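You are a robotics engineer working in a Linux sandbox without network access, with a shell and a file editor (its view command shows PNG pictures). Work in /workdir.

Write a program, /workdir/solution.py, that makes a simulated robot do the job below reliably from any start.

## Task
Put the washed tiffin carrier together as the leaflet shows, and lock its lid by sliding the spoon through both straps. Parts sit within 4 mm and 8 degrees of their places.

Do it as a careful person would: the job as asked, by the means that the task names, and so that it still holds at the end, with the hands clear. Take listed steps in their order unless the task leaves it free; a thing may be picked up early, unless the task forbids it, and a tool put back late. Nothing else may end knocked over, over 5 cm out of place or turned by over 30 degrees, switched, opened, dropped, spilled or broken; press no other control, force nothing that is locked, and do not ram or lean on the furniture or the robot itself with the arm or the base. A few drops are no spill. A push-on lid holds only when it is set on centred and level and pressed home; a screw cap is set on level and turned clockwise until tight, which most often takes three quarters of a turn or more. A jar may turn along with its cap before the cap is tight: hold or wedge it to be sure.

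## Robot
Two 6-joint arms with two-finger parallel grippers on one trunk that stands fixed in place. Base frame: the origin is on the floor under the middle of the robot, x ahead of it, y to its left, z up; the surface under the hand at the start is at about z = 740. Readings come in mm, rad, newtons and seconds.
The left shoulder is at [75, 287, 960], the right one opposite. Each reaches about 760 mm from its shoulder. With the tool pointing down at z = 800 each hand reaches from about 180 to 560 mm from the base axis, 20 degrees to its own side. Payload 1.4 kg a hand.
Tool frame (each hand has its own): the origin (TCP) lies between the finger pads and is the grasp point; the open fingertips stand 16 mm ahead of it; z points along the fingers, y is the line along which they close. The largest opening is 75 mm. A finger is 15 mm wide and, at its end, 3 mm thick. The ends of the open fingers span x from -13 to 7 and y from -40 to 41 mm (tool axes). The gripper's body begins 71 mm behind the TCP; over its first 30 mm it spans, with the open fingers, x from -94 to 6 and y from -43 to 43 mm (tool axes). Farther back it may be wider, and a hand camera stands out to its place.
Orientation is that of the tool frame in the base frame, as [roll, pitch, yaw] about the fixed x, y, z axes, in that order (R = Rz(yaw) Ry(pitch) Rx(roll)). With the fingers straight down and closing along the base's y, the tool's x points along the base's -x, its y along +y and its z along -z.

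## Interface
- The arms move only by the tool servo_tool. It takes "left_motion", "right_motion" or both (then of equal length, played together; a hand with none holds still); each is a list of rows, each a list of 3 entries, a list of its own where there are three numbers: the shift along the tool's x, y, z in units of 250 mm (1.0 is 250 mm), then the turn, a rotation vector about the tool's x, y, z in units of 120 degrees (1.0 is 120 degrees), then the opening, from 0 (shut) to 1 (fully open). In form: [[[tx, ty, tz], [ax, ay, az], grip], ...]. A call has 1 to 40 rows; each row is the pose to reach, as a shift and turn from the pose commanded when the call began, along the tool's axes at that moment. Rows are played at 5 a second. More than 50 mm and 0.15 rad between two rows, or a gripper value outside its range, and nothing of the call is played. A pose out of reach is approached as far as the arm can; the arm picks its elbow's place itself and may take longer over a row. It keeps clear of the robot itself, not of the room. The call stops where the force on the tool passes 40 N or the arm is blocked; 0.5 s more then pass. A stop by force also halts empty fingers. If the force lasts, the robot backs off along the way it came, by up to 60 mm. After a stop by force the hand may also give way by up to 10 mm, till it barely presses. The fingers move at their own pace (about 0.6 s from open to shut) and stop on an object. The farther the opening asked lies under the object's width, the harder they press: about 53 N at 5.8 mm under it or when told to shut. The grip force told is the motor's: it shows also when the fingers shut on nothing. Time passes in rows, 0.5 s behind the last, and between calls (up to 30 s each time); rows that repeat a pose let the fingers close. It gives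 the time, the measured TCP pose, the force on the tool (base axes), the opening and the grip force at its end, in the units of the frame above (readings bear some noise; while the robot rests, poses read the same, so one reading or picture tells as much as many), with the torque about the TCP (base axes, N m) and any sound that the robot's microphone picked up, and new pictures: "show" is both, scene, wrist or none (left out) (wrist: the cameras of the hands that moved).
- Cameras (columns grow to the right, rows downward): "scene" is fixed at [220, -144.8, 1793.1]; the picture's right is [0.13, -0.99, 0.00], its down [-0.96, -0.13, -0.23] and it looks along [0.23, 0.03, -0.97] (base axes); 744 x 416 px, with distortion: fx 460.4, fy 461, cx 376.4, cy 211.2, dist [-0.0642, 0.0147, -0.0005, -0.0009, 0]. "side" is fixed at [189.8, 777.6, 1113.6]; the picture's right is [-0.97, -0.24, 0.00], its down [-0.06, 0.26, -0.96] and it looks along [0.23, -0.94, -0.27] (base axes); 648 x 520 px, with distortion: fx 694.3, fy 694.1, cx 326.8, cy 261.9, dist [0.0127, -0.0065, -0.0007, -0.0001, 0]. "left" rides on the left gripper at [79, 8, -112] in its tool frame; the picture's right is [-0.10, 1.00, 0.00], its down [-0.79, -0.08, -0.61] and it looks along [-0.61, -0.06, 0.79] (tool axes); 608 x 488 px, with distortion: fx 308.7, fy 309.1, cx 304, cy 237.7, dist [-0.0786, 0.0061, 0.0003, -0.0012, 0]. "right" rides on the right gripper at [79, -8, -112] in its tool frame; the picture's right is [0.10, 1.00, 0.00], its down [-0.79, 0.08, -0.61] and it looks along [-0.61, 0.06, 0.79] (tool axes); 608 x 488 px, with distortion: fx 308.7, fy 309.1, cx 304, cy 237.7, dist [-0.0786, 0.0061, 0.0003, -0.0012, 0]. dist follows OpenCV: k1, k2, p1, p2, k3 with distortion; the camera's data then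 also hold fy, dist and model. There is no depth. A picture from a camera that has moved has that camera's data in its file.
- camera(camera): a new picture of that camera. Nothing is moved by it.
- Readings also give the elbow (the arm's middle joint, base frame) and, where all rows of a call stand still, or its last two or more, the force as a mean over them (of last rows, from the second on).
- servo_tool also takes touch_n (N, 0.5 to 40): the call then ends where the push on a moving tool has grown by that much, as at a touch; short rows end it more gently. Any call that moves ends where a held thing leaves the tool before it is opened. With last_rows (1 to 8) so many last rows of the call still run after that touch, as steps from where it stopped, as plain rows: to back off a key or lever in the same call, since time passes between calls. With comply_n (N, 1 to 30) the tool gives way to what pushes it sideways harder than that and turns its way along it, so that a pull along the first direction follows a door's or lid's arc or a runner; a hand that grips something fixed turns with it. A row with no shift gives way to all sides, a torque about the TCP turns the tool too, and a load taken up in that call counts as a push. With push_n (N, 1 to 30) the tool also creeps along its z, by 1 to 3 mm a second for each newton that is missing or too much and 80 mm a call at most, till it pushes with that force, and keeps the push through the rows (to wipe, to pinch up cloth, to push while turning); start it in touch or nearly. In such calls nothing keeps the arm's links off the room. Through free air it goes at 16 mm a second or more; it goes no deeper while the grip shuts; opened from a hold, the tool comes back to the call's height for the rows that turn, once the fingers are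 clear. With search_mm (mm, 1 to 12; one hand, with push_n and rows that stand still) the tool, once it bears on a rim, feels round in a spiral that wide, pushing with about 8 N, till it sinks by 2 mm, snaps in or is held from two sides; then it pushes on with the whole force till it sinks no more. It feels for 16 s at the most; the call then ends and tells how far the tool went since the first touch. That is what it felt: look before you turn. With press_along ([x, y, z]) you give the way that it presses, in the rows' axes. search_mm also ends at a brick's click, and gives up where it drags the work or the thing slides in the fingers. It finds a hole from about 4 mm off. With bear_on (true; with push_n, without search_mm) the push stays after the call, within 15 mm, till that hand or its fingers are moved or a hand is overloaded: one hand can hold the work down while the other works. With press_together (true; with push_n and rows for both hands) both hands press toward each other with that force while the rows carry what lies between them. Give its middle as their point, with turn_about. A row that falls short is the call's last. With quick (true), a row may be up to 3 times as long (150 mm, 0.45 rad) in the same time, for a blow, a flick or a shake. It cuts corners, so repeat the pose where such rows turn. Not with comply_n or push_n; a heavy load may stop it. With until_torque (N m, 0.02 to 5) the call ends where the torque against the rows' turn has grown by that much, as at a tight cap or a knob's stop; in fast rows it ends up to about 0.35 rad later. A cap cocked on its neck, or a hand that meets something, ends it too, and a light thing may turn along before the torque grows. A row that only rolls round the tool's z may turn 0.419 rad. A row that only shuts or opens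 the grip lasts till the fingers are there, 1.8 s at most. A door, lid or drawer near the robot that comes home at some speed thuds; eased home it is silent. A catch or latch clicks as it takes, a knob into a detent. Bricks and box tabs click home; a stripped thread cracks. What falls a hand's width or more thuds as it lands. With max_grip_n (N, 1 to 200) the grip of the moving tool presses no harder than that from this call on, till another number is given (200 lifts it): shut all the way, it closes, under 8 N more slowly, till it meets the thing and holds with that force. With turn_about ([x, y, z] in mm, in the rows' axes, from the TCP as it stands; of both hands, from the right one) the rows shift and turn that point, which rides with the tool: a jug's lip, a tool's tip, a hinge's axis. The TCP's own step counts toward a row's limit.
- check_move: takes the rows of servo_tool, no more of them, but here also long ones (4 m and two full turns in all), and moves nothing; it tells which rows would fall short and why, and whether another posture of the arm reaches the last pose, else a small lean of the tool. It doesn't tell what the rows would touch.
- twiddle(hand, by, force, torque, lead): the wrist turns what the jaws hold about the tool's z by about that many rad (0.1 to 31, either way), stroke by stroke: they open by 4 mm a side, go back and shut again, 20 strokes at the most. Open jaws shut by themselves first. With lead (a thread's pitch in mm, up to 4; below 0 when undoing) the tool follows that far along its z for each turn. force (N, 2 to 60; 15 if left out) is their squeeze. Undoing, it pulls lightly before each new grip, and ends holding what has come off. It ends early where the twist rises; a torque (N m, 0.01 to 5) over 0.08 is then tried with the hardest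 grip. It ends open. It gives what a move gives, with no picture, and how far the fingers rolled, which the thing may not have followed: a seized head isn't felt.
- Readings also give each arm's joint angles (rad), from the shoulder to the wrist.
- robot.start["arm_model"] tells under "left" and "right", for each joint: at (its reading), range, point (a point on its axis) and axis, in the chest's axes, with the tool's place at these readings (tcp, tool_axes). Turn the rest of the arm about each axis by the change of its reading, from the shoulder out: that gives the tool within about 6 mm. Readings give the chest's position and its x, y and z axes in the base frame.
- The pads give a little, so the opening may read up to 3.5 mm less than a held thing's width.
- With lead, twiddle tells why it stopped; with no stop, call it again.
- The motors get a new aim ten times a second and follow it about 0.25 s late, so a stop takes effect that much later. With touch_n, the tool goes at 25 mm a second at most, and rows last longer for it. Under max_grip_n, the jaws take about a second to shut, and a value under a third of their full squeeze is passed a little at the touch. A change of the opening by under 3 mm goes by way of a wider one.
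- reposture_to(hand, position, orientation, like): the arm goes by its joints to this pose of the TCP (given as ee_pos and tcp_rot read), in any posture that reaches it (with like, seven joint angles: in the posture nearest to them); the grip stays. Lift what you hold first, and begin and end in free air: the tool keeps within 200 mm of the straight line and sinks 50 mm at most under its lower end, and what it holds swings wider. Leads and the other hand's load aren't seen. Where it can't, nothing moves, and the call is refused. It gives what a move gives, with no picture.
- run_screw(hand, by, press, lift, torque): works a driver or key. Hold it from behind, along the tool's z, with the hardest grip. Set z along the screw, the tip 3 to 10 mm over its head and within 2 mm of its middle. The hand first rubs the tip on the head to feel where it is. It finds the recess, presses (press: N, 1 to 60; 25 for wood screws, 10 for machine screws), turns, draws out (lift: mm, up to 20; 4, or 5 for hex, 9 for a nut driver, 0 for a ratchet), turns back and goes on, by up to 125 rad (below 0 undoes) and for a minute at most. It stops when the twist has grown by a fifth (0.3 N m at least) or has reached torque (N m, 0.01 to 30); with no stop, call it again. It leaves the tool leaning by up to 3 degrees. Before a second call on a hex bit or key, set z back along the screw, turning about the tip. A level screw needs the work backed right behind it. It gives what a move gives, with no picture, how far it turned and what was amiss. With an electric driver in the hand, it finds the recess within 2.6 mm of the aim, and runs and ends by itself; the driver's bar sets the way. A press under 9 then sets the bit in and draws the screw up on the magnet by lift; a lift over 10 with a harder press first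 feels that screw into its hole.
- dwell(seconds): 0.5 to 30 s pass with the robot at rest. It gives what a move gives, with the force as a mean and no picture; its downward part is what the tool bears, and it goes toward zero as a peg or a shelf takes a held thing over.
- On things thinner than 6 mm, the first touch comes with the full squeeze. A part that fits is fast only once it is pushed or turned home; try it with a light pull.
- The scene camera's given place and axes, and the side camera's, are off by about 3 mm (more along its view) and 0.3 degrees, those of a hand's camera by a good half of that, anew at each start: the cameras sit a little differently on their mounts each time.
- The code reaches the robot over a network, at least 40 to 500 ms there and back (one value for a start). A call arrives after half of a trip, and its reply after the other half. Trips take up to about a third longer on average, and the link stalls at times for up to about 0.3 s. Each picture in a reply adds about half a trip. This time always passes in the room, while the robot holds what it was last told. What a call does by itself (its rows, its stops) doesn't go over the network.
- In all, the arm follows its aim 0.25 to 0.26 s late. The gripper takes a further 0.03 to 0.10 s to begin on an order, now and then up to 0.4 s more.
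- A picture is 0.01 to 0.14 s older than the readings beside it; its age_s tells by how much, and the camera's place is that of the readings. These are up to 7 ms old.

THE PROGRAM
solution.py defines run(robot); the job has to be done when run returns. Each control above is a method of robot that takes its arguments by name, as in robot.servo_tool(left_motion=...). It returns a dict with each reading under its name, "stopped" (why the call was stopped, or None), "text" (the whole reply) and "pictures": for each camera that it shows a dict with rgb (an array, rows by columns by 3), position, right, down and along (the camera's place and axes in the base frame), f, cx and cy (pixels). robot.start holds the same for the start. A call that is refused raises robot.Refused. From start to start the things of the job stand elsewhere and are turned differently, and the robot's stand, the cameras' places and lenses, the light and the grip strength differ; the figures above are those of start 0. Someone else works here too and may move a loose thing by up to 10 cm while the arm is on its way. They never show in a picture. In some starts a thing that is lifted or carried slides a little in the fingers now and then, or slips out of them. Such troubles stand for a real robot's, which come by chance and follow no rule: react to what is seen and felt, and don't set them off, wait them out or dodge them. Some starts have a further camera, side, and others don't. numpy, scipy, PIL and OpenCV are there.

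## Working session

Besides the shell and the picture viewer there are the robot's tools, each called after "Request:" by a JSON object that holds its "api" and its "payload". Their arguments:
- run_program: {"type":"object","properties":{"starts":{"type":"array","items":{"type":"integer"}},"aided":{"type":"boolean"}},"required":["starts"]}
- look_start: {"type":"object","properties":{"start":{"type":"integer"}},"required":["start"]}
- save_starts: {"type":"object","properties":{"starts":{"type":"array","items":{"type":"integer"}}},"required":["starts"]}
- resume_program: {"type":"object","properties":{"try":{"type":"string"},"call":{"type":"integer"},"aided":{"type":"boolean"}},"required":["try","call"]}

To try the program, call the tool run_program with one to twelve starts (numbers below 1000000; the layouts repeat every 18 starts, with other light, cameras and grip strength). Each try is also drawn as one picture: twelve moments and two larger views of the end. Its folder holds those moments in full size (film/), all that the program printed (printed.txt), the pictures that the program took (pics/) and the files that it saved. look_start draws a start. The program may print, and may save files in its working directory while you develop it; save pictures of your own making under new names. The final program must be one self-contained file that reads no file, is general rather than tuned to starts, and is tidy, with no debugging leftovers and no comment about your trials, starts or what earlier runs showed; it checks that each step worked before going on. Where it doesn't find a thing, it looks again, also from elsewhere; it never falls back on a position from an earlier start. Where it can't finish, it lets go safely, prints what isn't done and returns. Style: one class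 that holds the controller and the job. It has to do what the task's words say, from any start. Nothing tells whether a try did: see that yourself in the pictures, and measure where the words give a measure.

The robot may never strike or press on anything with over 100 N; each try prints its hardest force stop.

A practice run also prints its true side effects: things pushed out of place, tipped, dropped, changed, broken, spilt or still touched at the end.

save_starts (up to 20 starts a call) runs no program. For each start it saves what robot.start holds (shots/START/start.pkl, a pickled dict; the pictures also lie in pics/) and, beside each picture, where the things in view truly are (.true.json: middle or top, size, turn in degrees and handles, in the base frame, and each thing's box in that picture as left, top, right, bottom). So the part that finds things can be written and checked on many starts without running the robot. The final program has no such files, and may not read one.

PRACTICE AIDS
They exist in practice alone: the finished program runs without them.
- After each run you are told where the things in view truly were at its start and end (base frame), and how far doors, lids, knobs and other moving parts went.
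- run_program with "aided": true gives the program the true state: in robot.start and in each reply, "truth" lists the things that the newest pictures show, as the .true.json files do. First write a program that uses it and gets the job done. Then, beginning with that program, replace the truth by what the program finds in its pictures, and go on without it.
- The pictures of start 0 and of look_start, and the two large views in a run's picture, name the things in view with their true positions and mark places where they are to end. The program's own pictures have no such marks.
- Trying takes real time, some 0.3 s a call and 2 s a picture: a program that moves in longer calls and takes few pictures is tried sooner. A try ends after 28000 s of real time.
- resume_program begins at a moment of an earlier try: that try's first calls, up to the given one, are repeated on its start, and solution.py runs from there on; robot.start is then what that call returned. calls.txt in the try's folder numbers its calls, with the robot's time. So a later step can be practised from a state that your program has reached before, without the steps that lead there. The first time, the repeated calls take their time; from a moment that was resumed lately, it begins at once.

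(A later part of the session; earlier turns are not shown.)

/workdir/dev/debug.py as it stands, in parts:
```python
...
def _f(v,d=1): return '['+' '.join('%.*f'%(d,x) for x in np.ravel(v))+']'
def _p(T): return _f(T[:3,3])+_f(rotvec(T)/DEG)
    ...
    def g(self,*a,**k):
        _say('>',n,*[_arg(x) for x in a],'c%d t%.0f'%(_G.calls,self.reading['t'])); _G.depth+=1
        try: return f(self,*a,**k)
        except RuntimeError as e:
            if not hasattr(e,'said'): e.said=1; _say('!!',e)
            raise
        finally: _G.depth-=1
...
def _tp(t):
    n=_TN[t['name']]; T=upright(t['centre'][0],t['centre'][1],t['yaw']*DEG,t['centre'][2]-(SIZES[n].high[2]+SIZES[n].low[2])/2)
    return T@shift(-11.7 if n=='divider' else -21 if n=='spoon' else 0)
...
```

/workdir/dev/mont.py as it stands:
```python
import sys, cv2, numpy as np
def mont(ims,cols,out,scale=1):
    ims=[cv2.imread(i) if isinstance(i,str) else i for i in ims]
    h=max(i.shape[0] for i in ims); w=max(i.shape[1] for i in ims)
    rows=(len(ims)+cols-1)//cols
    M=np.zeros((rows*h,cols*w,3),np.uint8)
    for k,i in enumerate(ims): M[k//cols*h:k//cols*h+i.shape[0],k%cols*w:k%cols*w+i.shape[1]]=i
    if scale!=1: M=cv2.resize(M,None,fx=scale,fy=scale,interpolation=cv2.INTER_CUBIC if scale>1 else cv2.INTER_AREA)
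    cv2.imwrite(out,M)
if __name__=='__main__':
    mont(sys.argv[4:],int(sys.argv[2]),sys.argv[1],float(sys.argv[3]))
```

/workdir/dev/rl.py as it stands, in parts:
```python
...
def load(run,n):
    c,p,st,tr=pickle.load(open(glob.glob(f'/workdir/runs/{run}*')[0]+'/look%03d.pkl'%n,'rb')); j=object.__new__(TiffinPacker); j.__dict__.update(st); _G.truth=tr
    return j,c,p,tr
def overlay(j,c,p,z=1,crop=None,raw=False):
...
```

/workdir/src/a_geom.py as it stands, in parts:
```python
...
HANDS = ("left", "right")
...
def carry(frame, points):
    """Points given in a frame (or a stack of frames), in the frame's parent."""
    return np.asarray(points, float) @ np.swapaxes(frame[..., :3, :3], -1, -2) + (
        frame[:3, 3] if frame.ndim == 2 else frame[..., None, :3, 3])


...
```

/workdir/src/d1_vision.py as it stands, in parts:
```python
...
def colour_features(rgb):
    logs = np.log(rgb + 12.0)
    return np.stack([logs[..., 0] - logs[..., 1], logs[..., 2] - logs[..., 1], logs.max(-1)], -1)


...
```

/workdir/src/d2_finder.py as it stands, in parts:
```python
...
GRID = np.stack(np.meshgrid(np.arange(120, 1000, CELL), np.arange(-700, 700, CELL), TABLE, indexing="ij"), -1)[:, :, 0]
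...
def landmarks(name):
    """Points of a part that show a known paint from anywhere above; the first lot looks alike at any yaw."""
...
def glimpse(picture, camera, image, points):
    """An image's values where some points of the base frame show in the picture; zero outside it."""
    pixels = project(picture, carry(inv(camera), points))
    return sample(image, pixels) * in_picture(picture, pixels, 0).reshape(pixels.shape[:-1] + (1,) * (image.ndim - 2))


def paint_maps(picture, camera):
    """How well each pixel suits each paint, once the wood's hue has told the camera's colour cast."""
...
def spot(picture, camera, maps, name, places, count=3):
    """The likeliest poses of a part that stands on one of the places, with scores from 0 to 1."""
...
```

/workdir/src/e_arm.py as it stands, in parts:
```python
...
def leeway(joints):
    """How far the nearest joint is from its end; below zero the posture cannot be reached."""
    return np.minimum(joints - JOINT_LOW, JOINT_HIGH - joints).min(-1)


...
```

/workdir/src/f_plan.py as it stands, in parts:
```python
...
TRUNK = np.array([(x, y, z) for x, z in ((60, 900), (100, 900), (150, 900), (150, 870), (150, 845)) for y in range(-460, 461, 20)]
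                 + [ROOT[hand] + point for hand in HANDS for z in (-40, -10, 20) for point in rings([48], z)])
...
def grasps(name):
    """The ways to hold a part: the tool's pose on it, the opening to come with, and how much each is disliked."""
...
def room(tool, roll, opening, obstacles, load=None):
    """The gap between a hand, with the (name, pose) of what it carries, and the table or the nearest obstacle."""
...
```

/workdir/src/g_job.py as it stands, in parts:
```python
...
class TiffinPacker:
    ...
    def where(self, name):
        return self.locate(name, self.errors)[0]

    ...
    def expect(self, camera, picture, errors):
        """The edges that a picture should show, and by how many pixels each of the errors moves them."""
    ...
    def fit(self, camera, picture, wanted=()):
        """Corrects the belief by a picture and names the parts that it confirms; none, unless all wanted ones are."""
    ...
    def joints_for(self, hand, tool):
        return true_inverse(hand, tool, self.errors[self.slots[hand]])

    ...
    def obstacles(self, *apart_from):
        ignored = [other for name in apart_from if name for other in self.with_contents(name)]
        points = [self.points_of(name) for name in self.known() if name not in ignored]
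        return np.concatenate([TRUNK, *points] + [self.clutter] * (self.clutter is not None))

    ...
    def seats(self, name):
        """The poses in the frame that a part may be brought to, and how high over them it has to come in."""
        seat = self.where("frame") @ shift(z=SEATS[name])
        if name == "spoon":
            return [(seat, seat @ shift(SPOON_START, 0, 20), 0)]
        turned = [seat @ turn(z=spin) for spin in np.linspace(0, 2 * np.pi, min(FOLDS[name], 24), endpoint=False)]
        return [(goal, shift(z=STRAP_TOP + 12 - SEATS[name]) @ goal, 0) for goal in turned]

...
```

```bash
cd /workdir && tail -22 runs/014_start1/log.txt | cut -c1-170; echo ------; cat runs/014_start3/log.txt | cut -c1-190
```

```text
  File "solution.py", line 882, in look
    if self.fit(camera, picture, wanted):
       ~~~~~~~~^^^^^^^^^^^^^^^^^^^^^^^^^
  File "solution.py", line 1493, in fit
    _G.conf=[]; r=_B.fit(self,c,p,wanted); names=self.known()
                  ~~~~~~^^^^^^^^^^^^^^^^^
  File "solution.py", line 862, in fit
    z, trust = match_edges(design[some], offsets[some], merits[some], weights[some], z,
               ~~~~~~~~~~~^^^^^^^^^^^^^^^^^^^^^^^^^^^^^^^^^^^^^^^^^^^^^^^^^^^^^^^^^^^^^
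                           int(25 * wide) if share else 1, np.geomspace(0.8 + 0.4 * wide, 1.2 if share else 0.8, 3))
                           ^^^^^^^^^^^^^^^^^^^^^^^^^^^^^^^^^^^^^^^^^^^^^^^^^^^^^^^^^^^^^^^^^^^^^^^^^^^^^^^^^^^^^^^^^
  File "solution.py", line 335, in match_edges
    _, strength, axes = np.linalg.svd(design, full_matrices=False)
                        ~~~~~~~~~~~~~^^^^^^^^^^^^^^^^^^^^^^^^^^^^^
    u, s, vh = gufunc(a, signature=signature)
               ~~~~~~^^^^^^^^^^^^^^^^^^^^^^^^
    raise LinAlgError("SVD did not converge")
numpy.linalg.LinAlgError: SVD did not converge

END t 457.6 cpu 28 pics 52 ['green', 'rack', 'yellow', 'divider']
------
> survey c0 t0
 > find frame,green,rack,yellow,divider,red,cup,lid,spoon c0 t0
  > search scene  frame,green,rack,yellow,divider,red,cup,lid,spoon c3 t9
   fit#0 scene OK lid:83/88/89
   fit#0 scene OK div:49/87/0
   fit#0 scene OK spo:57/85/86
   fit#0 scene OK cup:51/86/0
   fit#0 scene OK gre:139/80/89
   fit#0 scene OK yel:123/79/87
   fit#0 scene OK red:138/77/88
   fit#0 scene FAIL rac?63/42/0
   fit#0 scene OK rac:55/86/0
   fit#0 scene OK fra:101/51/52
 fit#1 left OK fra?60/20/14 gre:50/82/81 rac:56/86/0 yel:114/81/87 red:124/76/88 cup:33/84/0 lid:26/80/73 spo:59/85/85
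 fit#2 right OK fra?41/6/6 gre:65/72/80 rac:63/75/0 yel:91/76/82 div:64/84/0 red:86/78/83 cup:61/74/0 lid:88/80/83 spo:58/74/78
> station_frame c8 t28
 > pick rack  c8 t28
  plan rack ('0.9', 'left', '[-5 0 28]', 'tilt 24', '[476 248 740]') 0.2s
  fit#3 left OK rac:64/86/0
  fit#4 left FAIL rac?59/24/0
  fit#4 left FAIL rac?58/27/0
  fit#4 left FAIL rac?58/28/0
  !! the rack has gone
> recover c13 t42
 grip left 34 -> 33.8 0.1
 grip left 34 -> 33.8 0.1
 fit#5 scene OK fra:102/51/52 gre:124/79/86 rac?55/36/0 yel:123/79/88 div:49/87/0 red:138/76/88 cup:50/86/0 lid:83/88/89 spo:57/85/85
 > find rack c18 t55
  > search scene  rack c19 t55
   fit#6 scene OK fra:102/50/50 gre:124/78/86 rac?55/37/0 yel:123/79/88 div:49/87/0 red:138/76/88 cup:50/86/0 lid:83/88/89 spo:57/85/86
   fit#6 scene FAIL rac?63/42/0
   fit#6 scene OK rac:56/86/0
> station_frame c19 t55
 > pick rack  c19 t55
  plan rack ('0.6', 'left', '[-5 0 28]', 'tilt 24', '[476 248 740]') 0.2s
  fit#7 left OK rac:64/85/0
  fit#8 left OK rac:60/84/0
  settle [0.4 0.0 -0.2][-0.1 -0.2 -0.0]
  grip left 0 -> 12.6 56.7
  fit#9 left OK rac:36/83/0
     rack hold [-5.7 -1.3 27.6] lean 0.8 tilt 1
 > set_down rack  c27 t72
  plan rack ('0.6', 'left', '[-6 -1 28]', 'tilt 24', '[476 248 740]') 0.0s
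  fit#10 left OK rac:36/81/0
     rack hold [-5.6 -1.3 27.6] lean 0.6 tilt 0
  settle [-0.3 0.3 0.5][0.3 -0.1 -0.2]
  put [0.6 0.7 1.9][0.0 -0.1 0.2] F [-0.4, 0.6, 4.1]
  grip left 34 -> 33.8 0.1
  fit#11 left OK rac:64/85/0
 > pick frame  c34 t86
  plan frame ('0.0', 'right', '[-64 5 135]', 'tilt 24', '[424 -20 740]') 0.0s
  fit#12 right FAIL fra?95/18/18
  fit#12 right FAIL fra?117/26/26
  fit#12 right FAIL fra?114/28/28
  > search right  frame c37 t96
   fit#12 right OK fra?95/18/18 gre:111/66/78 div:58/80/0 cup:34/80/0 lid:73/83/85
   fit#12 right OK fra:118/50/47
  plan frame ('4.2', 'right', '[64 4 135]', 'tilt 32', '[424 -20 740]') 0.0s
  fit#13 right FAIL fra?82/29/29
  fit#13 right FAIL fra?80/32/32
  fit#13 right FAIL fra?86/34/34
  > search right  frame c39 t103
   fit#13 right OK fra?82/29/29 rac:35/72/0 yel:136/73/72
   fit#13 right OK fra:144/64/74
  plan frame ('1.4', 'left', '[-64 2 135]', 'tilt 48', '[424 -20 740]') 0.0s
  fit#14 left FAIL fra?47/36/36
  fit#14 left FAIL fra?47/41/41
  fit#14 left OK fra:54/51/51
  fit#15 left FAIL fra?56/44/44
  fit#15 left FAIL fra?65/45/45
  fit#15 left FAIL fra?57/41/41
  !! the frame has gone
> recover c44 t120
 grip left 36 -> 35.6 0.0
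 grip left 36 -> 35.6 0.2
 fit#16 scene OK fra?72/44/43 gre:141/79/88 rac:63/85/0 yel:123/79/88 div:49/87/0 red:139/77/88 cup:49/85/0 lid:83/88/89 spo:57/85/85
 > find frame c49 t133
  > search scene  frame c50 t133
   fit#17 scene OK fra?72/44/45 gre:141/80/88 rac:63/85/0 yel:123/79/88 div:49/87/0 red:139/76/88 cup:49/86/0 lid:83/88/89 spo:57/85/86
   fit#17 scene FAIL fra?89/43/46
   fit#17 scene FAIL fra?96/44/44
   fit#17 scene OK fra:81/50/45
> station_frame c50 t133
 > pick frame  c50 t133
  plan frame ('0.2', 'left', '[-64 4 135]', 'tilt 32', '[424 -20 740]') 0.0s
  fit#18 left FAIL fra?80/18/13
  fit#18 left FAIL fra?96/20/17
  fit#18 left FAIL fra?75/18/16
  > search left  frame c52 t139
   fit#18 left FAIL fra?80/18/13
   fit#18 left FAIL fra?144/33/34
   fit#18 left FAIL fra?150/33/33
   fit#18 left FAIL fra?126/30/30
  > find frame c52 t139
   > search scene  frame c54 t146
    fit#19 scene OK fra:81/50/46 gre:141/79/88 rac:63/85/0 yel:123/79/88 div:49/87/0 red:139/76/88 cup:49/86/0 lid:83/88/89 spo:57/85/86
    fit#19 scene FAIL fra?90/45/48
    fit#19 scene FAIL fra?95/44/44
    fit#19 scene OK fra:82/51/47
  plan frame ('0.2', 'left', '[-64 4 135]', 'tilt 32', '[424 -20 740]') 0.0s
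  fit#20 left FAIL fra?80/20/16
  fit#20 left FAIL fra?91/21/18
  fit#20 left FAIL fra?89/22/19
  > search left  frame c56 t152
   fit#20 left FAIL fra?80/20/16
   fit#20 left FAIL fra?136/32/32
   fit#20 left FAIL fra?135/33/34
   fit#20 left FAIL fra?138/35/36
  > find frame c56 t152
   > search scene  frame c58 t158
    fit#21 scene OK fra:82/51/45 gre:141/79/88 rac:63/85/0 yel:123/79/88 div:49/87/0 red:139/76/88 cup:50/86/0 lid:83/88/89 spo:57/85/86
    fit#21 scene FAIL fra?93/43/41
    fit#21 scene FAIL fra?89/41/43
    fit#21 scene OK fra:80/52/47
  plan frame ('0.2', 'left', '[-64 4 135]', 'tilt 32', '[424 -20 740]') 0.0s
  fit#22 left FAIL fra?82/21/17
  fit#22 left FAIL fra?86/20/16
  fit#22 left FAIL fra?104/26/24
  > search left  frame c60 t165
   fit#22 left FAIL fra?82/21/17
   fit#22 left FAIL fra?144/35/34
   fit#22 left FAIL fra?134/33/35
   fit#22 left FAIL fra?135/32/34
  > find frame c60 t165
   > search scene  frame c62 t172
    fit#23 scene OK fra:81/51/46 gre:141/80/88 rac:63/85/0 yel:123/79/88 div:49/87/0 red:139/76/88 cup:50/86/0 lid:83/88/89 spo:57/86/86
    fit#23 scene OK fra:95/47/47
  plan frame ('0.0', 'right', '[-64 5 135]', 'tilt 24', '[424 -20 740]') 0.0s
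  fit#24 right FAIL fra?113/18/18
  fit#24 right FAIL fra?121/25/24
  fit#24 right FAIL fra?122/31/30
  > search right  frame c64 t178
   fit#24 right OK fra?113/18/18 gre:122/67/80 div:59/81/0 cup:39/79/0 lid:68/83/85
   fit#24 right OK fra:122/47/45
  plan frame None 0.0s
  > stopovers frame  c64 t178
   plan frame ('0.0', 'right', '[-64 -5 135]', 'tilt 24', '[424 -20 740]') 0.0s
   plan frame ('0.0', 'right', '[-64 -5 135]', 'tilt 24', '[424 -20 740]') 0.0s
   plan frame ('0.0', 'left', '[64 5 135]', 'tilt 24', '[424 -20 740]') 0.0s
   plan frame ('0.0', 'left', '[64 5 135]', 'tilt 24', '[424 -20 740]') 0.0s
   plan frame ('0.0', 'left', '[64 5 135]', 'tilt 24', '[424 -20 740]') 0.0s
   plan frame ('0.0', 'right', '[-64 5 135]', 'tilt 24', '[424 -20 740]') 0.0s
   plan frame ('0.0', 'right', '[-64 5 135]', 'tilt 24', '[424 -20 740]') 0.0s
   plan frame ('0.0', 'right', '[64 -5 135]', 'tilt 24', '[424 -20 740]') 0.0s
   plan frame ('0.0', 'left', '[-64 -5 135]', 'tilt 24', '[424 -20 740]') 0.0s
   plan frame ('0.0', 'left', '[-64 -5 135]', 'tilt 24', '[424 -20 740]') 0.0s
   plan frame ('0.0', 'left', '[-64 -5 135]', 'tilt 24', '[424 -20 740]') 0.0s
   plan frame ('0.0', 'right', '[-64 -5 135]', 'tilt 24', '[424 -20 740]') 0.0s
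   plan frame ('0.0', 'left', '[64 5 135]', 'tilt 24', '[424 -20 740]') 0.0s
   plan frame ('0.0', 'left', '[64 5 135]', 'tilt 24', '[424 -20 740]') 0.0s
   plan frame ('0.0', 'left', '[64 5 135]', 'tilt 24', '[424 -20 740]') 0.0s
   plan frame ('0.0', 'left', '[64 5 135]', 'tilt 24', '[424 -20 740]') 0.0s
   plan frame ('0.0', 'left', '[64 5 135]', 'tilt 24', '[424 -20 740]') 0.0s
   plan frame ('0.0', 'right', '[-64 5 135]', 'tilt 24', '[424 -20 740]') 0.0s
   plan frame ('0.0', 'left', '[-64 -5 135]', 'tilt 24', '[424 -20 740]') 0.0s
   plan frame ('0.0', 'left', '[-64 -5 135]', 'tilt 24', '[424 -20 740]') 0.0s
   plan frame ('0.0', 'left', '[-64 -5 135]', 'tilt 24', '[424 -20 740]') 0.0s
   plan frame ('0.0', 'left', '[-64 -5 135]', 'tilt 24', '[424 -20 740]') 0.0s
   plan frame ('0.0', 'left', '[-64 -5 135]', 'tilt 24', '[424 -20 740]') 0.0s
   plan frame ('0.0', 'right', '[-64 -5 135]', 'tilt 24', '[424 -20 740]') 0.0s
   plan frame ('0.0', 'left', '[-64 -5 135]', 'tilt 24', '[424 -20 740]') 0.0s
   plan frame ('0.0', 'left', '[-64 -5 135]', 'tilt 24', '[424 -20 740]') 0.0s
   plan frame ('0.2', 'left', '[-64 4 135]', 'tilt 32', '[424 -20 740]') 0.0s
   plan frame ('0.2', 'left', '[-64 4 135]', 'tilt 32', '[424 -20 740]') 0.0s
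   plan frame ('0.0', 'left', '[64 5 135]', 'tilt 24', '[424 -20 740]') 0.0s
   plan frame ('0.0', 'left', '[64 5 135]', 'tilt 24', '[424 -20 740]') 0.0s
   plan frame ('0.0', 'left', '[64 5 135]', 'tilt 24', '[424 -20 740]') 0.0s
   plan frame ('0.0', 'left', '[64 5 135]', 'tilt 24', '[424 -20 740]') 0.0s
   plan frame ('0.2', 'left', '[64 -4 135]', 'tilt 32', '[424 -20 740]') 0.0s
   plan frame ('0.2', 'left', '[64 -4 135]', 'tilt 32', '[424 -20 740]') 0.0s
   plan frame ('0.0', 'left', '[-64 -5 135]', 'tilt 24', '[424 -20 740]') 0.0s
   plan frame ('0.0', 'left', '[-64 -5 135]', 'tilt 24', '[424 -20 740]') 0.0s
  plan frame None 0.0s
  !! no way to take the frame
> recover c64 t178
 grip right 50 -> 50.0 0.1
 grip right 50 -> 50.0 0.1
 fit#25 scene OK fra?85/39/37 gre:141/79/88 rac:63/85/0 yel:123/78/88 div:49/87/0 red:138/77/88 cup:51/86/0 lid:83/88/89 spo:57/86/86
 > find frame c69 t191
  > search scene  frame c70 t191
   fit#26 scene OK fra?85/36/34 gre:141/79/88 rac:63/85/0 yel:123/79/88 div:49/87/0 red:138/76/88 cup:51/86/0 lid:83/88/89 spo:57/86/86
   fit#26 scene OK fra:101/52/52
> station_frame c70 t191
 > pick frame  c70 t191
  plan frame ('0.0', 'right', '[-64 5 135]', 'tilt 24', '[424 -20 740]') 0.0s
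  fit#27 right FAIL fra?102/18/17
  fit#27 right FAIL fra?122/26/25
  fit#27 right FAIL fra?124/24/23
  > search right  frame c72 t198
   fit#27 right OK fra?102/18/17 gre:123/68/79 div:54/81/0 cup:31/78/0 lid:76/82/82
   fit#27 right OK fra:109/49/44
  plan frame None 0.0s
  > stopovers frame  c72 t198
   plan frame ('0.0', 'right', '[-64 -5 135]', 'tilt 24', '[424 -20 740]') 0.0s
   plan frame ('0.0', 'right', '[-64 -5 135]', 'tilt 24', '[424 -20 740]') 0.0s
   plan frame ('0.0', 'left', '[64 5 135]', 'tilt 24', '[424 -20 740]') 0.0s
   plan frame ('0.0', 'left', '[64 5 135]', 'tilt 24', '[424 -20 740]') 0.0s
   plan frame ('0.0', 'left', '[64 5 135]', 'tilt 24', '[424 -20 740]') 0.0s
   plan frame ('0.0', 'right', '[-64 5 135]', 'tilt 24', '[424 -20 740]') 0.0s
   plan frame ('0.0', 'right', '[-64 5 135]', 'tilt 24', '[424 -20 740]') 0.0s
   plan frame ('0.0', 'right', '[64 -5 135]', 'tilt 24', '[424 -20 740]') 0.0s
   plan frame ('0.0', 'left', '[-64 -5 135]', 'tilt 24', '[424 -20 740]') 0.0s
   plan frame ('0.0', 'left', '[-64 -5 135]', 'tilt 24', '[424 -20 740]') 0.0s
   plan frame ('0.0', 'left', '[-64 -5 135]', 'tilt 24', '[424 -20 740]') 0.0s
   plan frame ('0.0', 'right', '[-64 -5 135]', 'tilt 24', '[424 -20 740]') 0.0s
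   plan frame ('0.0', 'left', '[64 5 135]', 'tilt 24', '[424 -20 740]') 0.0s
   plan frame ('0.0', 'left', '[64 5 135]', 'tilt 24', '[424 -20 740]') 0.0s
   plan frame ('0.0', 'left', '[64 5 135]', 'tilt 24', '[424 -20 740]') 0.0s
   plan frame ('0.0', 'left', '[64 5 135]', 'tilt 24', '[424 -20 740]') 0.0s
   plan frame ('0.0', 'left', '[64 5 135]', 'tilt 24', '[424 -20 740]') 0.0s
   plan frame ('0.0', 'right', '[-64 5 135]', 'tilt 24', '[424 -20 740]') 0.0s
   plan frame ('0.0', 'left', '[-64 -5 135]', 'tilt 24', '[424 -20 740]') 0.0s
   plan frame ('0.0', 'left', '[-64 -5 135]', 'tilt 24', '[424 -20 740]') 0.0s
   plan frame ('0.0', 'left', '[-64 -5 135]', 'tilt 24', '[424 -20 740]') 0.0s
   plan frame ('0.0', 'left', '[-64 -5 135]', 'tilt 24', '[424 -20 740]') 0.0s
   plan frame ('0.0', 'left', '[-64 -5 135]', 'tilt 24', '[424 -20 740]') 0.0s
   plan frame ('0.0', 'right', '[-64 -5 135]', 'tilt 24', '[424 -20 740]') 0.0s
   plan frame ('0.0', 'left', '[-64 -5 135]', 'tilt 24', '[424 -20 740]') 0.0s
   plan frame ('0.0', 'left', '[-64 -5 135]', 'tilt 24', '[424 -20 740]') 0.0s
   plan frame ('0.2', 'left', '[-64 4 135]', 'tilt 32', '[424 -20 740]') 0.0s
   plan frame ('0.2', 'left', '[-64 4 135]', 'tilt 32', '[424 -20 740]') 0.0s
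   plan frame ('0.0', 'left', '[64 5 135]', 'tilt 24', '[424 -20 740]') 0.0s
   plan frame ('0.0', 'left', '[64 5 135]', 'tilt 24', '[424 -20 740]') 0.0s
   plan frame ('0.0', 'left', '[64 5 135]', 'tilt 24', '[424 -20 740]') 0.0s
   plan frame ('0.0', 'left', '[64 5 135]', 'tilt 24', '[424 -20 740]') 0.0s
   plan frame ('0.2', 'left', '[64 -4 135]', 'tilt 32', '[424 -20 740]') 0.0s
   plan frame ('0.2', 'left', '[64 -4 135]', 'tilt 32', '[424 -20 740]') 0.0s
   plan frame ('0.0', 'left', '[-64 -5 135]', 'tilt 24', '[424 -20 740]') 0.0s
   plan frame ('0.0', 'left', '[-64 -5 135]', 'tilt 24', '[424 -20 740]') 0.0s
  plan frame None 0.0s
  !! no way to take the frame
> recover c72 t198
 grip right 50 -> 50.0 0.1
 grip right 50 -> 50.0 0.0
 fit#28 scene OK fra?83/43/45 gre:140/79/88 rac:63/85/0 yel:123/79/88 div:49/87/0 red:138/77/88 cup:50/86/0 lid:83/88/89 spo:57/86/86
 > find frame c77 t211
  > search scene  frame c78 t211
   fit#29 scene OK fra?82/44/47 gre:140/79/88 rac:63/85/0 yel:123/78/88 div:49/87/0 red:138/76/88 cup:50/85/0 lid:83/88/89 spo:57/86/86
   fit#29 scene FAIL fra?90/44/48
   fit#29 scene OK fra:102/48/48
END t 211.4 cpu 41 pics 30 []
```

```bash
cd /workdir && cat > /tmp/v.py <<'EOF'
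exec(open('/workdir/dev/rl.py').read())
j,c,p,tr=load('014_start3',5)
a=overlay(j,c,p,3,(290,60,470,220),True); b=overlay(j,c,p,3,(290,60,470,220)); print(_p(j.where('frame')),tr['frame']['centre'],tr['frame']['yaw'])
j,c,p,tr=load('014_start3',12)
mont([a,b,overlay(j,c,p,1)],3,'/workdir/v/a.png')
for n in (3,4):
    j,c,p,tr=load('014_start3',n); print(tr['rack'])
EOF
python3 /tmp/v.py
```

```text
[361.4 -361.9 740.0][-0.0 -0.0 71.0] [593.0, -86.0, 820.0] -100.0
{'name': 'rice rack', 'centre': [437.0, -55.0, 755.0], 'size': [99.0, 99.0, 31.0], 'yaw': -98.0, 'tilt': 0, 'foot_top_z': [740.0, 771.0]}
{'name': 'rice rack', 'centre': [404.0, 39.0, 755.0], 'size': [99.0, 99.0, 31.0], 'yaw': -99.0, 'tilt': 0, 'foot_top_z': [740.0, 771.0]}
```

View /workdir/v/a.png

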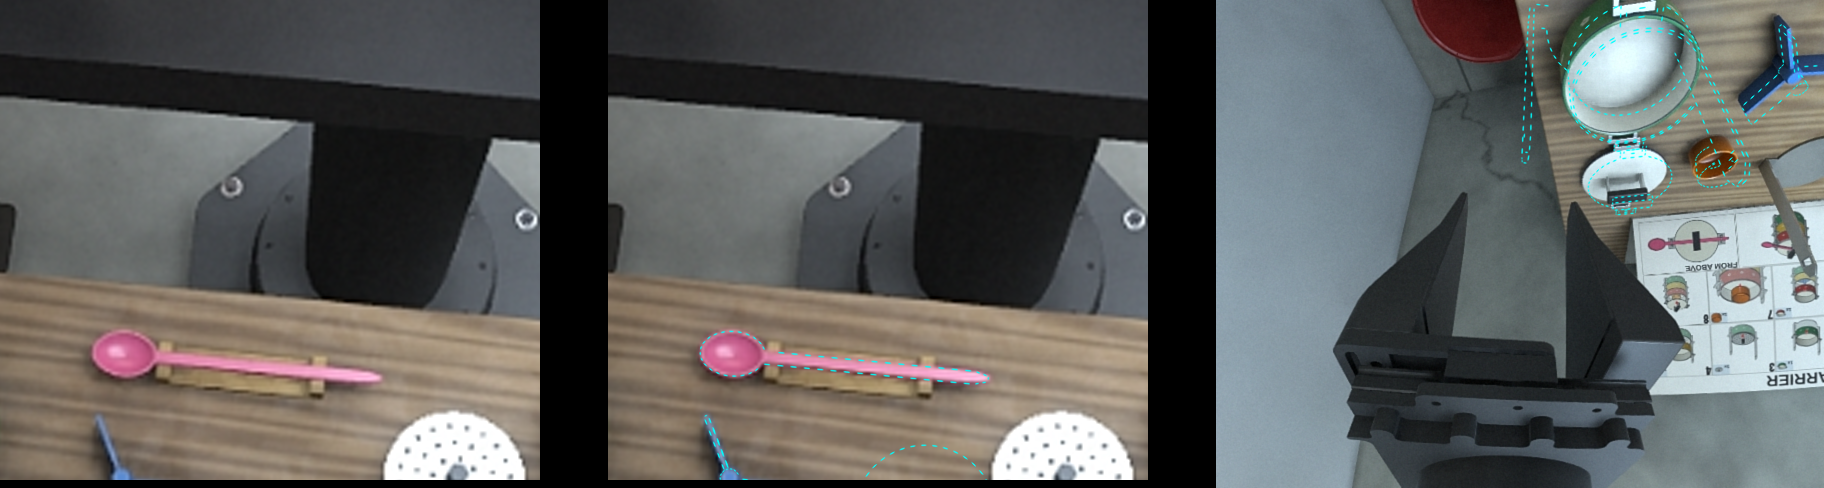

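```bash
cd /workdir && cat > /tmp/v.py <<'EOF'
exec(open('/workdir/dev/rl.py').read())
j,c,p,tr=load('014_start3',5)
eye=j.where('scene camera'); maps=paint_maps(p,eye)
a=overlay(j,c,p,1,None,True)
m=np.stack([maps[STEEL],maps[WOOD]*0.5,maps[STRAP]],-1)
mont([a,(m*255).astype(np.uint8)],2,'/workdir/v/a.png')
for s,w in spot(p,eye,maps,'frame',GRID[j.table],6): print(s,_p(w))
T=_tp(tr['frame'])
for paint,pts in landmarks('frame'): print(paint,glimpse(p,eye,maps[paint],carry(T,pts)).mean(), glimpse(p,eye,colour_features(p['rgb'].astype(np.float32)),carry(T,pts)).mean(0))
EOF
python3 /tmp/v.py; ls shots | tr '\n' ' '; head -c 1500 dev/t9.py
```

```text
0.7177314 [520.0 -340.0 740.0][0.0 0.0 6.0]
0.71280676 [364.0 -368.0 740.0][0.0 0.0 78.0]
0.7084441 [492.0 620.0 740.0][0.0 0.0 126.0]
0.6633604 [580.0 -328.0 740.0][0.0 0.0 0.0]
0.6537453 [480.0 592.0 740.0][0.0 0.0 96.0]
0.65068346 [332.0 180.0 740.0][0.0 0.0 0.0]
5 0.52854484 [0.   0.   5.59]
0 0.7454512 [ 0.08 -0.08  4.98]
5 0.54507273 [-0.    0.    5.59]
5 0.53084356 [0.   0.   5.59]
6 0.7528547 [-0.04  0.04  4.97]
0 1 10 11 12 13 14 15 16 17 2 3 4 5 6 7 8 9 exec(open('/workdir/dev/lib.py').read())
import re,collections
o=pickle.load(open(glob.glob('runs/010*/log.pkl')[0],'rb')); print([l for l in o[0].split('\n') if 'right_ee' in l or 'right_tcp' in l]); o=o[1:]
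print(collections.Counter(re.sub(r'[-\d.]+','#',r['text'])[:90] for G,r in o).most_common(6)); print({k:str(v)[:60] for k,v in o[0][1].items()})
G=np.array([g for g,r in o]); bad=np.array(['short' in r['text'] for g,r in o]); C=carry(G,[(86,-8,-122)])[:,0]; W=carry(G,[(-44,0,-166)])[:,0]
im=np.full((520,1300,3),255,np.uint8)
for c,b in zip(C,bad):
    col=(0,0,255) if b else (0,160,0)
    cv2.circle(im,(int((c[0]-50)*1.5),int((1200-c[2])*1.15)),2,col,-1)
    if c[2]>940: cv2.circle(im,(int(1100+c[1]*.9),int(520-c[0]*1.3)),2,col,-1)
cv2.imwrite('v/a.png',im)
Q=inverse('right',G)
def trunk(x0,z0,z1,yw,r):
    return np.array([(x,y,z) for x,z in [(x0,z) for z in np.linspace(z0,z1,4)]+[(x,z1) for x in np.linspace(20,x0,7)] for y in np.arange(-yw,yw+1,15)]+[(60+r*np.cos(a),-300+r*np.sin(a),z) for a in np.arange(-2.4,2.5,.4) for z in range(900,1000,20)])
for p in [(140,850,895,450,45),(150,840,900,450,45),(160,830,900,450,50),(160,830,910,480,50),(165,830,915,480,60),(155,800,905,510,55)]:
    Tk=trunk(*p); g=np.array([room(a,q[5],37,Tk) for a,q in zip(G,Q)])
    print(p,[(t,int((bad&(g>t)).sum()),int((~bad&(g<=t)).sum())) for t in (0,2,5,10,20,30)])
for i in np.flatnonzero(bad&(g>2))[:12]: print(G[i][:3,3].round(),C[i].round(),Q[i],g[i].round(),re.search(r'short by [\d.]+',o[
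```

View /workdir/v/a.png

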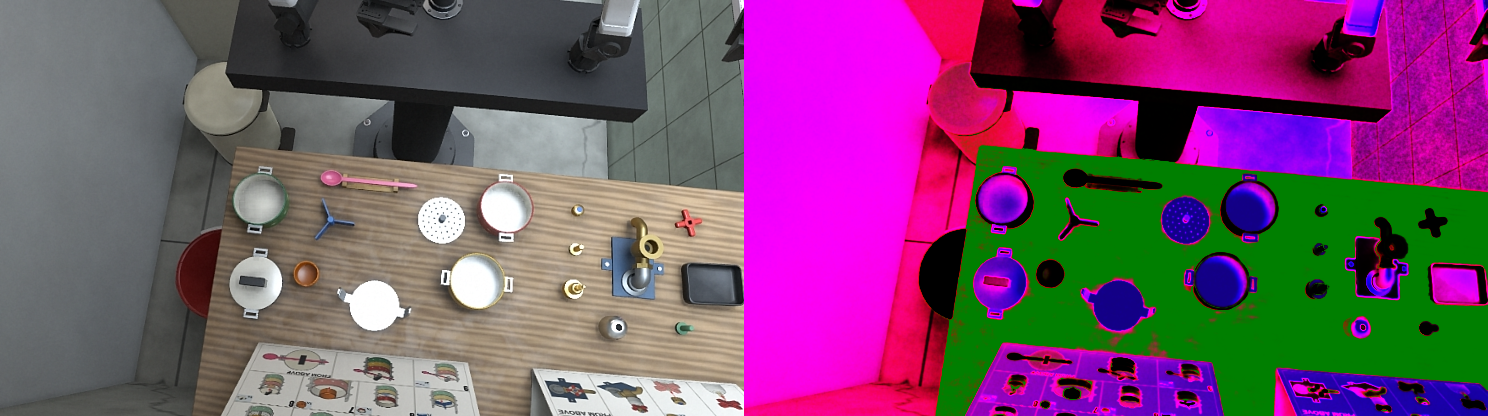

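```bash
cd /workdir && cat > /tmp/v.py <<'EOF'
exec(open('/workdir/dev/rl.py').read())
j,c,p,tr=load('014_start1',51)
print(np.isfinite(j.doubt).all(),np.isfinite(j.errors).all())
try: print(j.fit(c,p))
except Exception as e: print(e, np.isfinite(j.expect(c,p,j.errors)[1]).all())
for run in ('014_start2','014_start5'):
    n=len(glob.glob(f'/workdir/runs/{run}/look*'))-1
    j,c,p,tr=load(run,n); S=j.where('spoon'); print(run,_p(S),_p(j.where('frame')))
    o=grasps('spoon')
    for h in HANDS:
        for k in range(3):
            T=S@o.holds[k]; q=j.joints_for(h,T); g=j.seats('spoon')[0]
            print(h,k,_f(q,2),'%.2f'%leeway(q),'room %.0f'%room(T,q[5],52,j.obstacles('spoon')),'trunk %.0f'%room(T,q[5],52,TRUNK),[round(leeway(j.joints_for(h,x@o.holds[k])),2) for x in g[:2]])
EOF
python3 /tmp/v.py; grep -c . runs/014_start5/calls.txt; tail -12 runs/014_start5/calls.txt | cut -c1-200;  grep -n -B12 -A22 "left the tool" runs/014_start2/log.txt | cut -c1-170
```

```text
True True
SVD did not converge True
014_start2 [330.4 56.1 756.7][-0.0 -0.1 -83.0] [429.6 -19.4 739.9][0.0 0.1 -89.3]
left 0 [-0.90 1.18 0.85 1.51 -0.20 -2.61] -0.55 room 0 trunk 80 [np.float64(-0.45), np.float64(-0.56)]
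left 1 [-0.92 1.38 0.48 1.78 -0.25 -2.65] -0.59 room 0 trunk 66 [np.float64(-0.52), np.float64(-0.59)]
left 2 [-0.94 1.52 0.24 1.99 -0.28 -2.69] -0.63 room 0 trunk 51 [np.float64(-0.6), np.float64(-0.62)]
right 0 [0.65 0.60 1.96 0.37 -0.34 -0.97] 0.94 room 0 trunk 80 [np.float64(0.58), np.float64(0.34)]
right 1 [0.62 0.58 2.02 0.29 -0.44 -0.99] 0.88 room 0 trunk 66 [np.float64(0.64), np.float64(0.32)]
right 2 [0.58 0.58 2.08 0.20 -0.54 -1.00] 0.82 room 0 trunk 51 [np.float64(0.69), np.float64(0.28)]
014_start5 [224.5 13.8 756.5][-0.0 0.0 -93.6] [444.3 -4.6 740.0][0.0 0.1 -90.5]
left 0 [-1.19 1.00 1.22 1.34 -0.17 -2.75] -0.69 room 14 trunk 14 [np.float64(-0.42), np.float64(-0.56)]
left 1 [-1.21 1.11 1.02 1.52 -0.21 -2.79] -0.73 room 13 trunk 14 [np.float64(-0.5), np.float64(-0.59)]
left 2 [-1.22 1.26 0.77 1.73 -0.24 -2.82] -0.76 room 13 trunk 14 [np.float64(-0.57), np.float64(-0.63)]
right 0 [0.86 0.24 2.58 -0.03 -0.28 -0.54] 0.32 room 14 trunk 14 [np.float64(0.61), np.float64(0.4)]
right 1 [0.82 0.22 2.66 -0.17 -0.35 -0.56] 0.24 room 13 trunk 14 [np.float64(0.68), np.float64(0.38)]
right 2 [0.77 0.21 2.73 -0.31 -0.43 -0.57] 0.17 room 13 trunk 14 [np.float64(0.74), np.float64(0.36)]
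477
466 672.1 s camera
467 673.0 s check_move
468 673.2 s check_move
469 673.5 s check_move
470 673.9 s check_move
471 674.1 s check_move
472 674.4 s check_move
473 674.7 s check_move
474 675.1 s check_move
475 675.3 s check_move
476 675.6 s check_move
477 675.9 s camera
49-> install green c41 t105
50- > pick green  c41 t105
51-  plan green ('0.3', 'right', '[15 52 41]', 'tilt 24', '[428 -20 744]') 0.1s
52-  grip left 36 -> 35.8 0.2
53-  fit#13 right OK gre:130/77/87
54-  fit#14 right OK gre:121/76/87
55-  settle [0.3 -0.3 0.1][0.1 -0.1 0.2]
56-  grip right 0 -> 3.4 58.5
57-  fit#15 right OK gre:99/78/86
58-     green hold [14.1 49.4 40.4] lean 1.2 tilt 1
59- plan green ('0.1', 'right', '[14 49 40]', 'tilt 24', '[429 -20 744]') 0.0s
60- > lower right green c51 t132
61:  !! the right hand was stopped: stopped in row 10 (right hand): the held thing left the tool; the commanded pose is now the measured one
62-> recover c52 t135
63- grip right 0 -> 0.0 45.4
64- grip right 24 -> 24.0 0.0
65- grip right 24 -> 24.0 0.0
66- fit#16 scene OK fra:82/85/83 gre?121/38/36 rac:39/89/0 yel:133/78/83 div:41/85/0 red:132/78/86 cup:56/80/0 lid:82/89/89 spo:56/87/87
67- > find green c58 t148
68-  > search scene  green c59 t148
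69-   fit#17 scene OK fra:82/85/83 gre?121/36/32 rac:39/89/0 yel:133/78/83 div:41/85/0 red:132/79/86 cup:56/80/0 lid:82/89/89 spo:56/87/87
70-   fit#17 scene OK gre:122/78/89
71-> install green c59 t148
72- > pick green  c59 t148
73-  plan green ('0.2', 'right', '[15 52 41]', 'tilt 24', '[428 -20 744]') 0.1s
74-  fit#18 right OK gre:125/75/83
75-  fit#19 right OK gre:121/77/86
76-  settle [-0.5 -0.2 -0.1][-0.1 -0.2 0.1]
77-  grip right 0 -> 3.4 59.4
78-  fit#20 right OK gre:100/78/86
79-     green hold [13.9 49.4 41.2] lean 1.2 tilt 1
80- plan green ('0.1', 'right', '[14 49 41]', 'tilt 24', '[428 -20 744]') 0.0s
81- > lower right green c67 t167
82-  fit#21 right OK fra:50/83/80 gre:98/74/84
83-     green hold [14.9 49.8 42.8] lean 2.0 rel [3.1 1.6 174.7][1.7 -1.0 -0.2] frame [428.8 -19.4 740.0] TRUE [3.0 2.0 176.6] yaw 0 tilt 1
```

```bash
cd /workdir && cat > /tmp/v.py <<'EOF'
import json,glob
for s in range(18):
    T={}
    for f in glob.glob(f'shots/{s}/**/*.true.json',recursive=True):
        d=json.load(open(f)); d=d if isinstance(d,list) else d.get('things',d)
        for t in d: T[t['name']]=t
    print(s,' '.join('%s(%d,%d,%d)'%(n.split()[-1][:3] if 'tin' not in n.split() else n[:3],*T[n]['centre'][:2],T[n]['yaw']) for n in ['long spoon','tiffin frame','tiffin lid','tiffin leaflet'] if n in T))
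EOF
python3 /tmp/v.py; ls shots/3 shots/3/pics; head -c 1200 dev/lib.py
```

```text
0 spo(277,-135,-87) fra(544,-24,166) lid(532,-333,4)
1 spo(326,32,-93) fra(596,62,-161) lid(554,-198,-1)
2 spo(335,33,-83) fra(582,68,-72) lid(580,-222,158)
3 spo(338,-122,-90) fra(593,-86,-100) lid(571,-332,-1)
4 spo(248,-126,-88) fra(487,-46,1) lid(468,-347,-106) lea(685,-100,-90)
5 spo(225,-4,-94) fra(446,0,-90) lid(476,-168,-2) lea(685,0,-90)
6 spo(287,-148,-93) fra(533,-137,-95) lid(523,-388,7) lea(735,-150,-90)
7 spo(269,-119,-95) fra(542,-80,-91) lid(539,-381,-6)
8 spo(312,-132,-92) fra(567,-133,-84) lid(737,-349,-8)
9 spo(370,-87,-96) fra(625,-170,135) lid(626,-329,4)
10 spo(270,-48,-91) fra(526,59,168) lid(512,-319,163)
11 spo(269,-46,-90) fra(533,20,153) lid(536,-300,1) lea(735,-50,-90)
12 spo(288,-37,-88) fra(521,-59,-106) lid(531,-305,-8) lea(735,-100,-90)
13 spo(314,72,-88) fra(596,137,165) lid(593,-193,9)
14 spo(316,-120,-92) fra(593,-138,73) lid(564,-324,22)
15 spo(284,-101,-90) fra(538,-106,-97) lid(514,-326,2) lea(710,-85,-90)
16 spo(275,-47,-88) fra(539,-25,-155) lid(524,-286,7) lea(735,-50,-90)
17 spo(273,-34,-89) fra(536,-49,-3) lid(523,-327,1) lea(735,-100,-90)
shots/3:
pics
start.pkl

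shots/3/pics:
000_left.json
000_left.png
000_left.true.json
000_right.json
000_right.png
000_right.true.json
000_scene.json
000_scene.png
000_scene.true.json
000_side.json
000_side.png
000_side.true.json
import sys,os,glob,pickle,json,time
os.environ.setdefault('OPENBLAS_NUM_THREADS','1')
sys.path.insert(0,'/workdir/dev')
for _f in sorted(glob.glob('/workdir/src/*.py')): exec(compile(open(_f).read(),_f,'exec'))
from mont import mont
np.set_printoptions(suppress=True,linewidth=200,precision=2)
TN={'tiffin frame':'frame','green tin':'green','yellow tin':'yellow','red tin':'red','rice rack':'rack','divider':'divider','sauce cup':'cup','tiffin lid':'lid','long spoon':'spoon'}
def truth_poses(things):
    out={}
    for t in things:
        if t['name'] in TN:
            n=TN[t['name']]; T=upright(t['centre'][0],t['centre'][1],t['yaw']*DEG,t['foot_top_z'][0])
            if n=='divider': T=T@shift(-11.7)
            if n=='spoon': T=T@shift(-21,0,3)
            out[n]=T
    return out
def shot_truth(s):
    return truth_poses([t for f in glob.glob(f'/workdir/shots/{s}/pics/*.true.json') for t in json.load(open(f))['things']])
def draw(pic,e,z=2,good=None):
    im=cv2.resize(pic['rgb'][:,:,::-1],None,fx=z,fy=z,interpolation=cv2.INTER_CUBIC)
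    for i,(a,b) in enumerate(e.pixels):
        a,b=a*.8+b*.2,a*.2+b*.8
        cv2.line(im,tuple(np.round(((a+.5)*z-.5)*16).astype(int)),tuple(np.r
```

Request:
{"api": "save_starts", "payload": {"starts": [18,19,20,21,22,23,24,25,26,27,28,29,30,31,32,33,34,35,36,37]}}

```text
shots/18: start.pkl, pics/000_scene.true.json, pics/000_right.true.json, pics/000_left.true.json, pics/000_side.true.json
shots/19: start.pkl, pics/000_scene.true.json, pics/000_right.true.json, pics/000_left.true.json, pics/000_side.true.json
shots/20: start.pkl, pics/000_scene.true.json, pics/000_right.true.json, pics/000_left.true.json, pics/000_side.true.json
shots/21: start.pkl, pics/000_scene.true.json, pics/000_right.true.json, pics/000_left.true.json, pics/000_side.true.json
shots/22: start.pkl, pics/000_scene.true.json, pics/000_right.true.json, pics/000_left.true.json, pics/000_side.true.json
shots/23: start.pkl, pics/000_scene.true.json, pics/000_right.true.json, pics/000_left.true.json, pics/000_side.true.json
shots/24: start.pkl, pics/000_scene.true.json, pics/000_right.true.json, pics/000_left.true.json, pics/000_side.true.json
shots/25: start.pkl, pics/000_scene.true.json, pics/000_right.true.json, pics/000_left.true.json, pics/000_side.true.json
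shots/26: start.pkl, pics/000_scene.true.json, pics/000_right.true.json, pics/000_left.true.json, pics/000_side.true.json
shots/27: start.pkl, pics/000_scene.true.json, pics/000_right.true.json, pics/000_left.true.json, pics/000_side.true.json
shots/28: start.pkl, pics/000_scene.true.json, pics/000_right.true.json, pics/000_left.true.json, pics/000_side.true.json
shots/29: start.pkl, pics/000_scene.true.json, pics/000_right.true.json, pics/000_left.true.json, pics/000_side.true.json
shots/30: start.pkl, pics/000_scene.true.json, pics/000_right.true.json, pics/000_left.true.json, pics/000_side.true.json
shots/31: start.pkl, pics/000_scene.true.json, pics/000_right.true.json, pics/000_left.true.json, pics/000_side.true.json
shots/32: start.pkl, pics/000_scene.true.json, pics/000_right.true.json, pics/000_left.true.json, pics/000_side.true.json
shots/33: start.pkl, pics/000_scene.true.json, pics/000_right.true.json, pics/000_left.true.json, pics/000_side.true.json
shots/34: start.pkl, pics/000_scene.true.json, pics/000_right.true.json, pics/000_left.true.json, pics/000_side.true.json
shots/35: start.pkl, pics/000_scene.true.json, pics/000_right.true.json, pics/000_left.true.json, pics/000_side.true.json
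shots/36: start.pkl, pics/000_scene.true.json, pics/000_right.true.json, pics/000_left.true.json, pics/000_side.true.json
shots/37: start.pkl, pics/000_scene.true.json, pics/000_right.true.json, pics/000_left.true.json, pics/000_side.true.json
```

Request:
{"api": "save_starts", "payload": {"starts": [38,39,40,41,42,43,44,45,46,47,48,49,50,51,52,53,54,55,56,57]}}

```text
shots/38: start.pkl, pics/000_scene.true.json, pics/000_right.true.json, pics/000_left.true.json, pics/000_side.true.json
shots/39: start.pkl, pics/000_scene.true.json, pics/000_right.true.json, pics/000_left.true.json, pics/000_side.true.json
shots/40: start.pkl, pics/000_scene.true.json, pics/000_right.true.json, pics/000_left.true.json, pics/000_side.true.json
shots/41: start.pkl, pics/000_scene.true.json, pics/000_right.true.json, pics/000_left.true.json, pics/000_side.true.json
shots/42: start.pkl, pics/000_scene.true.json, pics/000_right.true.json, pics/000_left.true.json, pics/000_side.true.json
shots/43: start.pkl, pics/000_scene.true.json, pics/000_right.true.json, pics/000_left.true.json, pics/000_side.true.json
shots/44: start.pkl, pics/000_scene.true.json, pics/000_right.true.json, pics/000_left.true.json, pics/000_side.true.json
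shots/45: start.pkl, pics/000_scene.true.json, pics/000_right.true.json, pics/000_left.true.json, pics/000_side.true.json
shots/46: start.pkl, pics/000_scene.true.json, pics/000_right.true.json, pics/000_left.true.json, pics/000_side.true.json
shots/47: start.pkl, pics/000_scene.true.json, pics/000_right.true.json, pics/000_left.true.json, pics/000_side.true.json
shots/48: start.pkl, pics/000_scene.true.json, pics/000_right.true.json, pics/000_left.true.json, pics/000_side.true.json
shots/49: start.pkl, pics/000_scene.true.json, pics/000_right.true.json, pics/000_left.true.json, pics/000_side.true.json
shots/50: start.pkl, pics/000_scene.true.json, pics/000_right.true.json, pics/000_left.true.json, pics/000_side.true.json
shots/51: start.pkl, pics/000_scene.true.json, pics/000_right.true.json, pics/000_left.true.json, pics/000_side.true.json
shots/52: start.pkl, pics/000_scene.true.json, pics/000_right.true.json, pics/000_left.true.json, pics/000_side.true.json
shots/53: start.pkl, pics/000_scene.true.json, pics/000_right.true.json, pics/000_left.true.json, pics/000_side.true.json
shots/54: start.pkl, pics/000_scene.true.json, pics/000_right.true.json, pics/000_left.true.json, pics/000_side.true.json
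shots/55: start.pkl, pics/000_scene.true.json, pics/000_right.true.json, pics/000_left.true.json, pics/000_side.true.json
shots/56: start.pkl, pics/000_scene.true.json, pics/000_right.true.json, pics/000_left.true.json, pics/000_side.true.json
shots/57: start.pkl, pics/000_scene.true.json, pics/000_right.true.json, pics/000_left.true.json, pics/000_side.true.json
```

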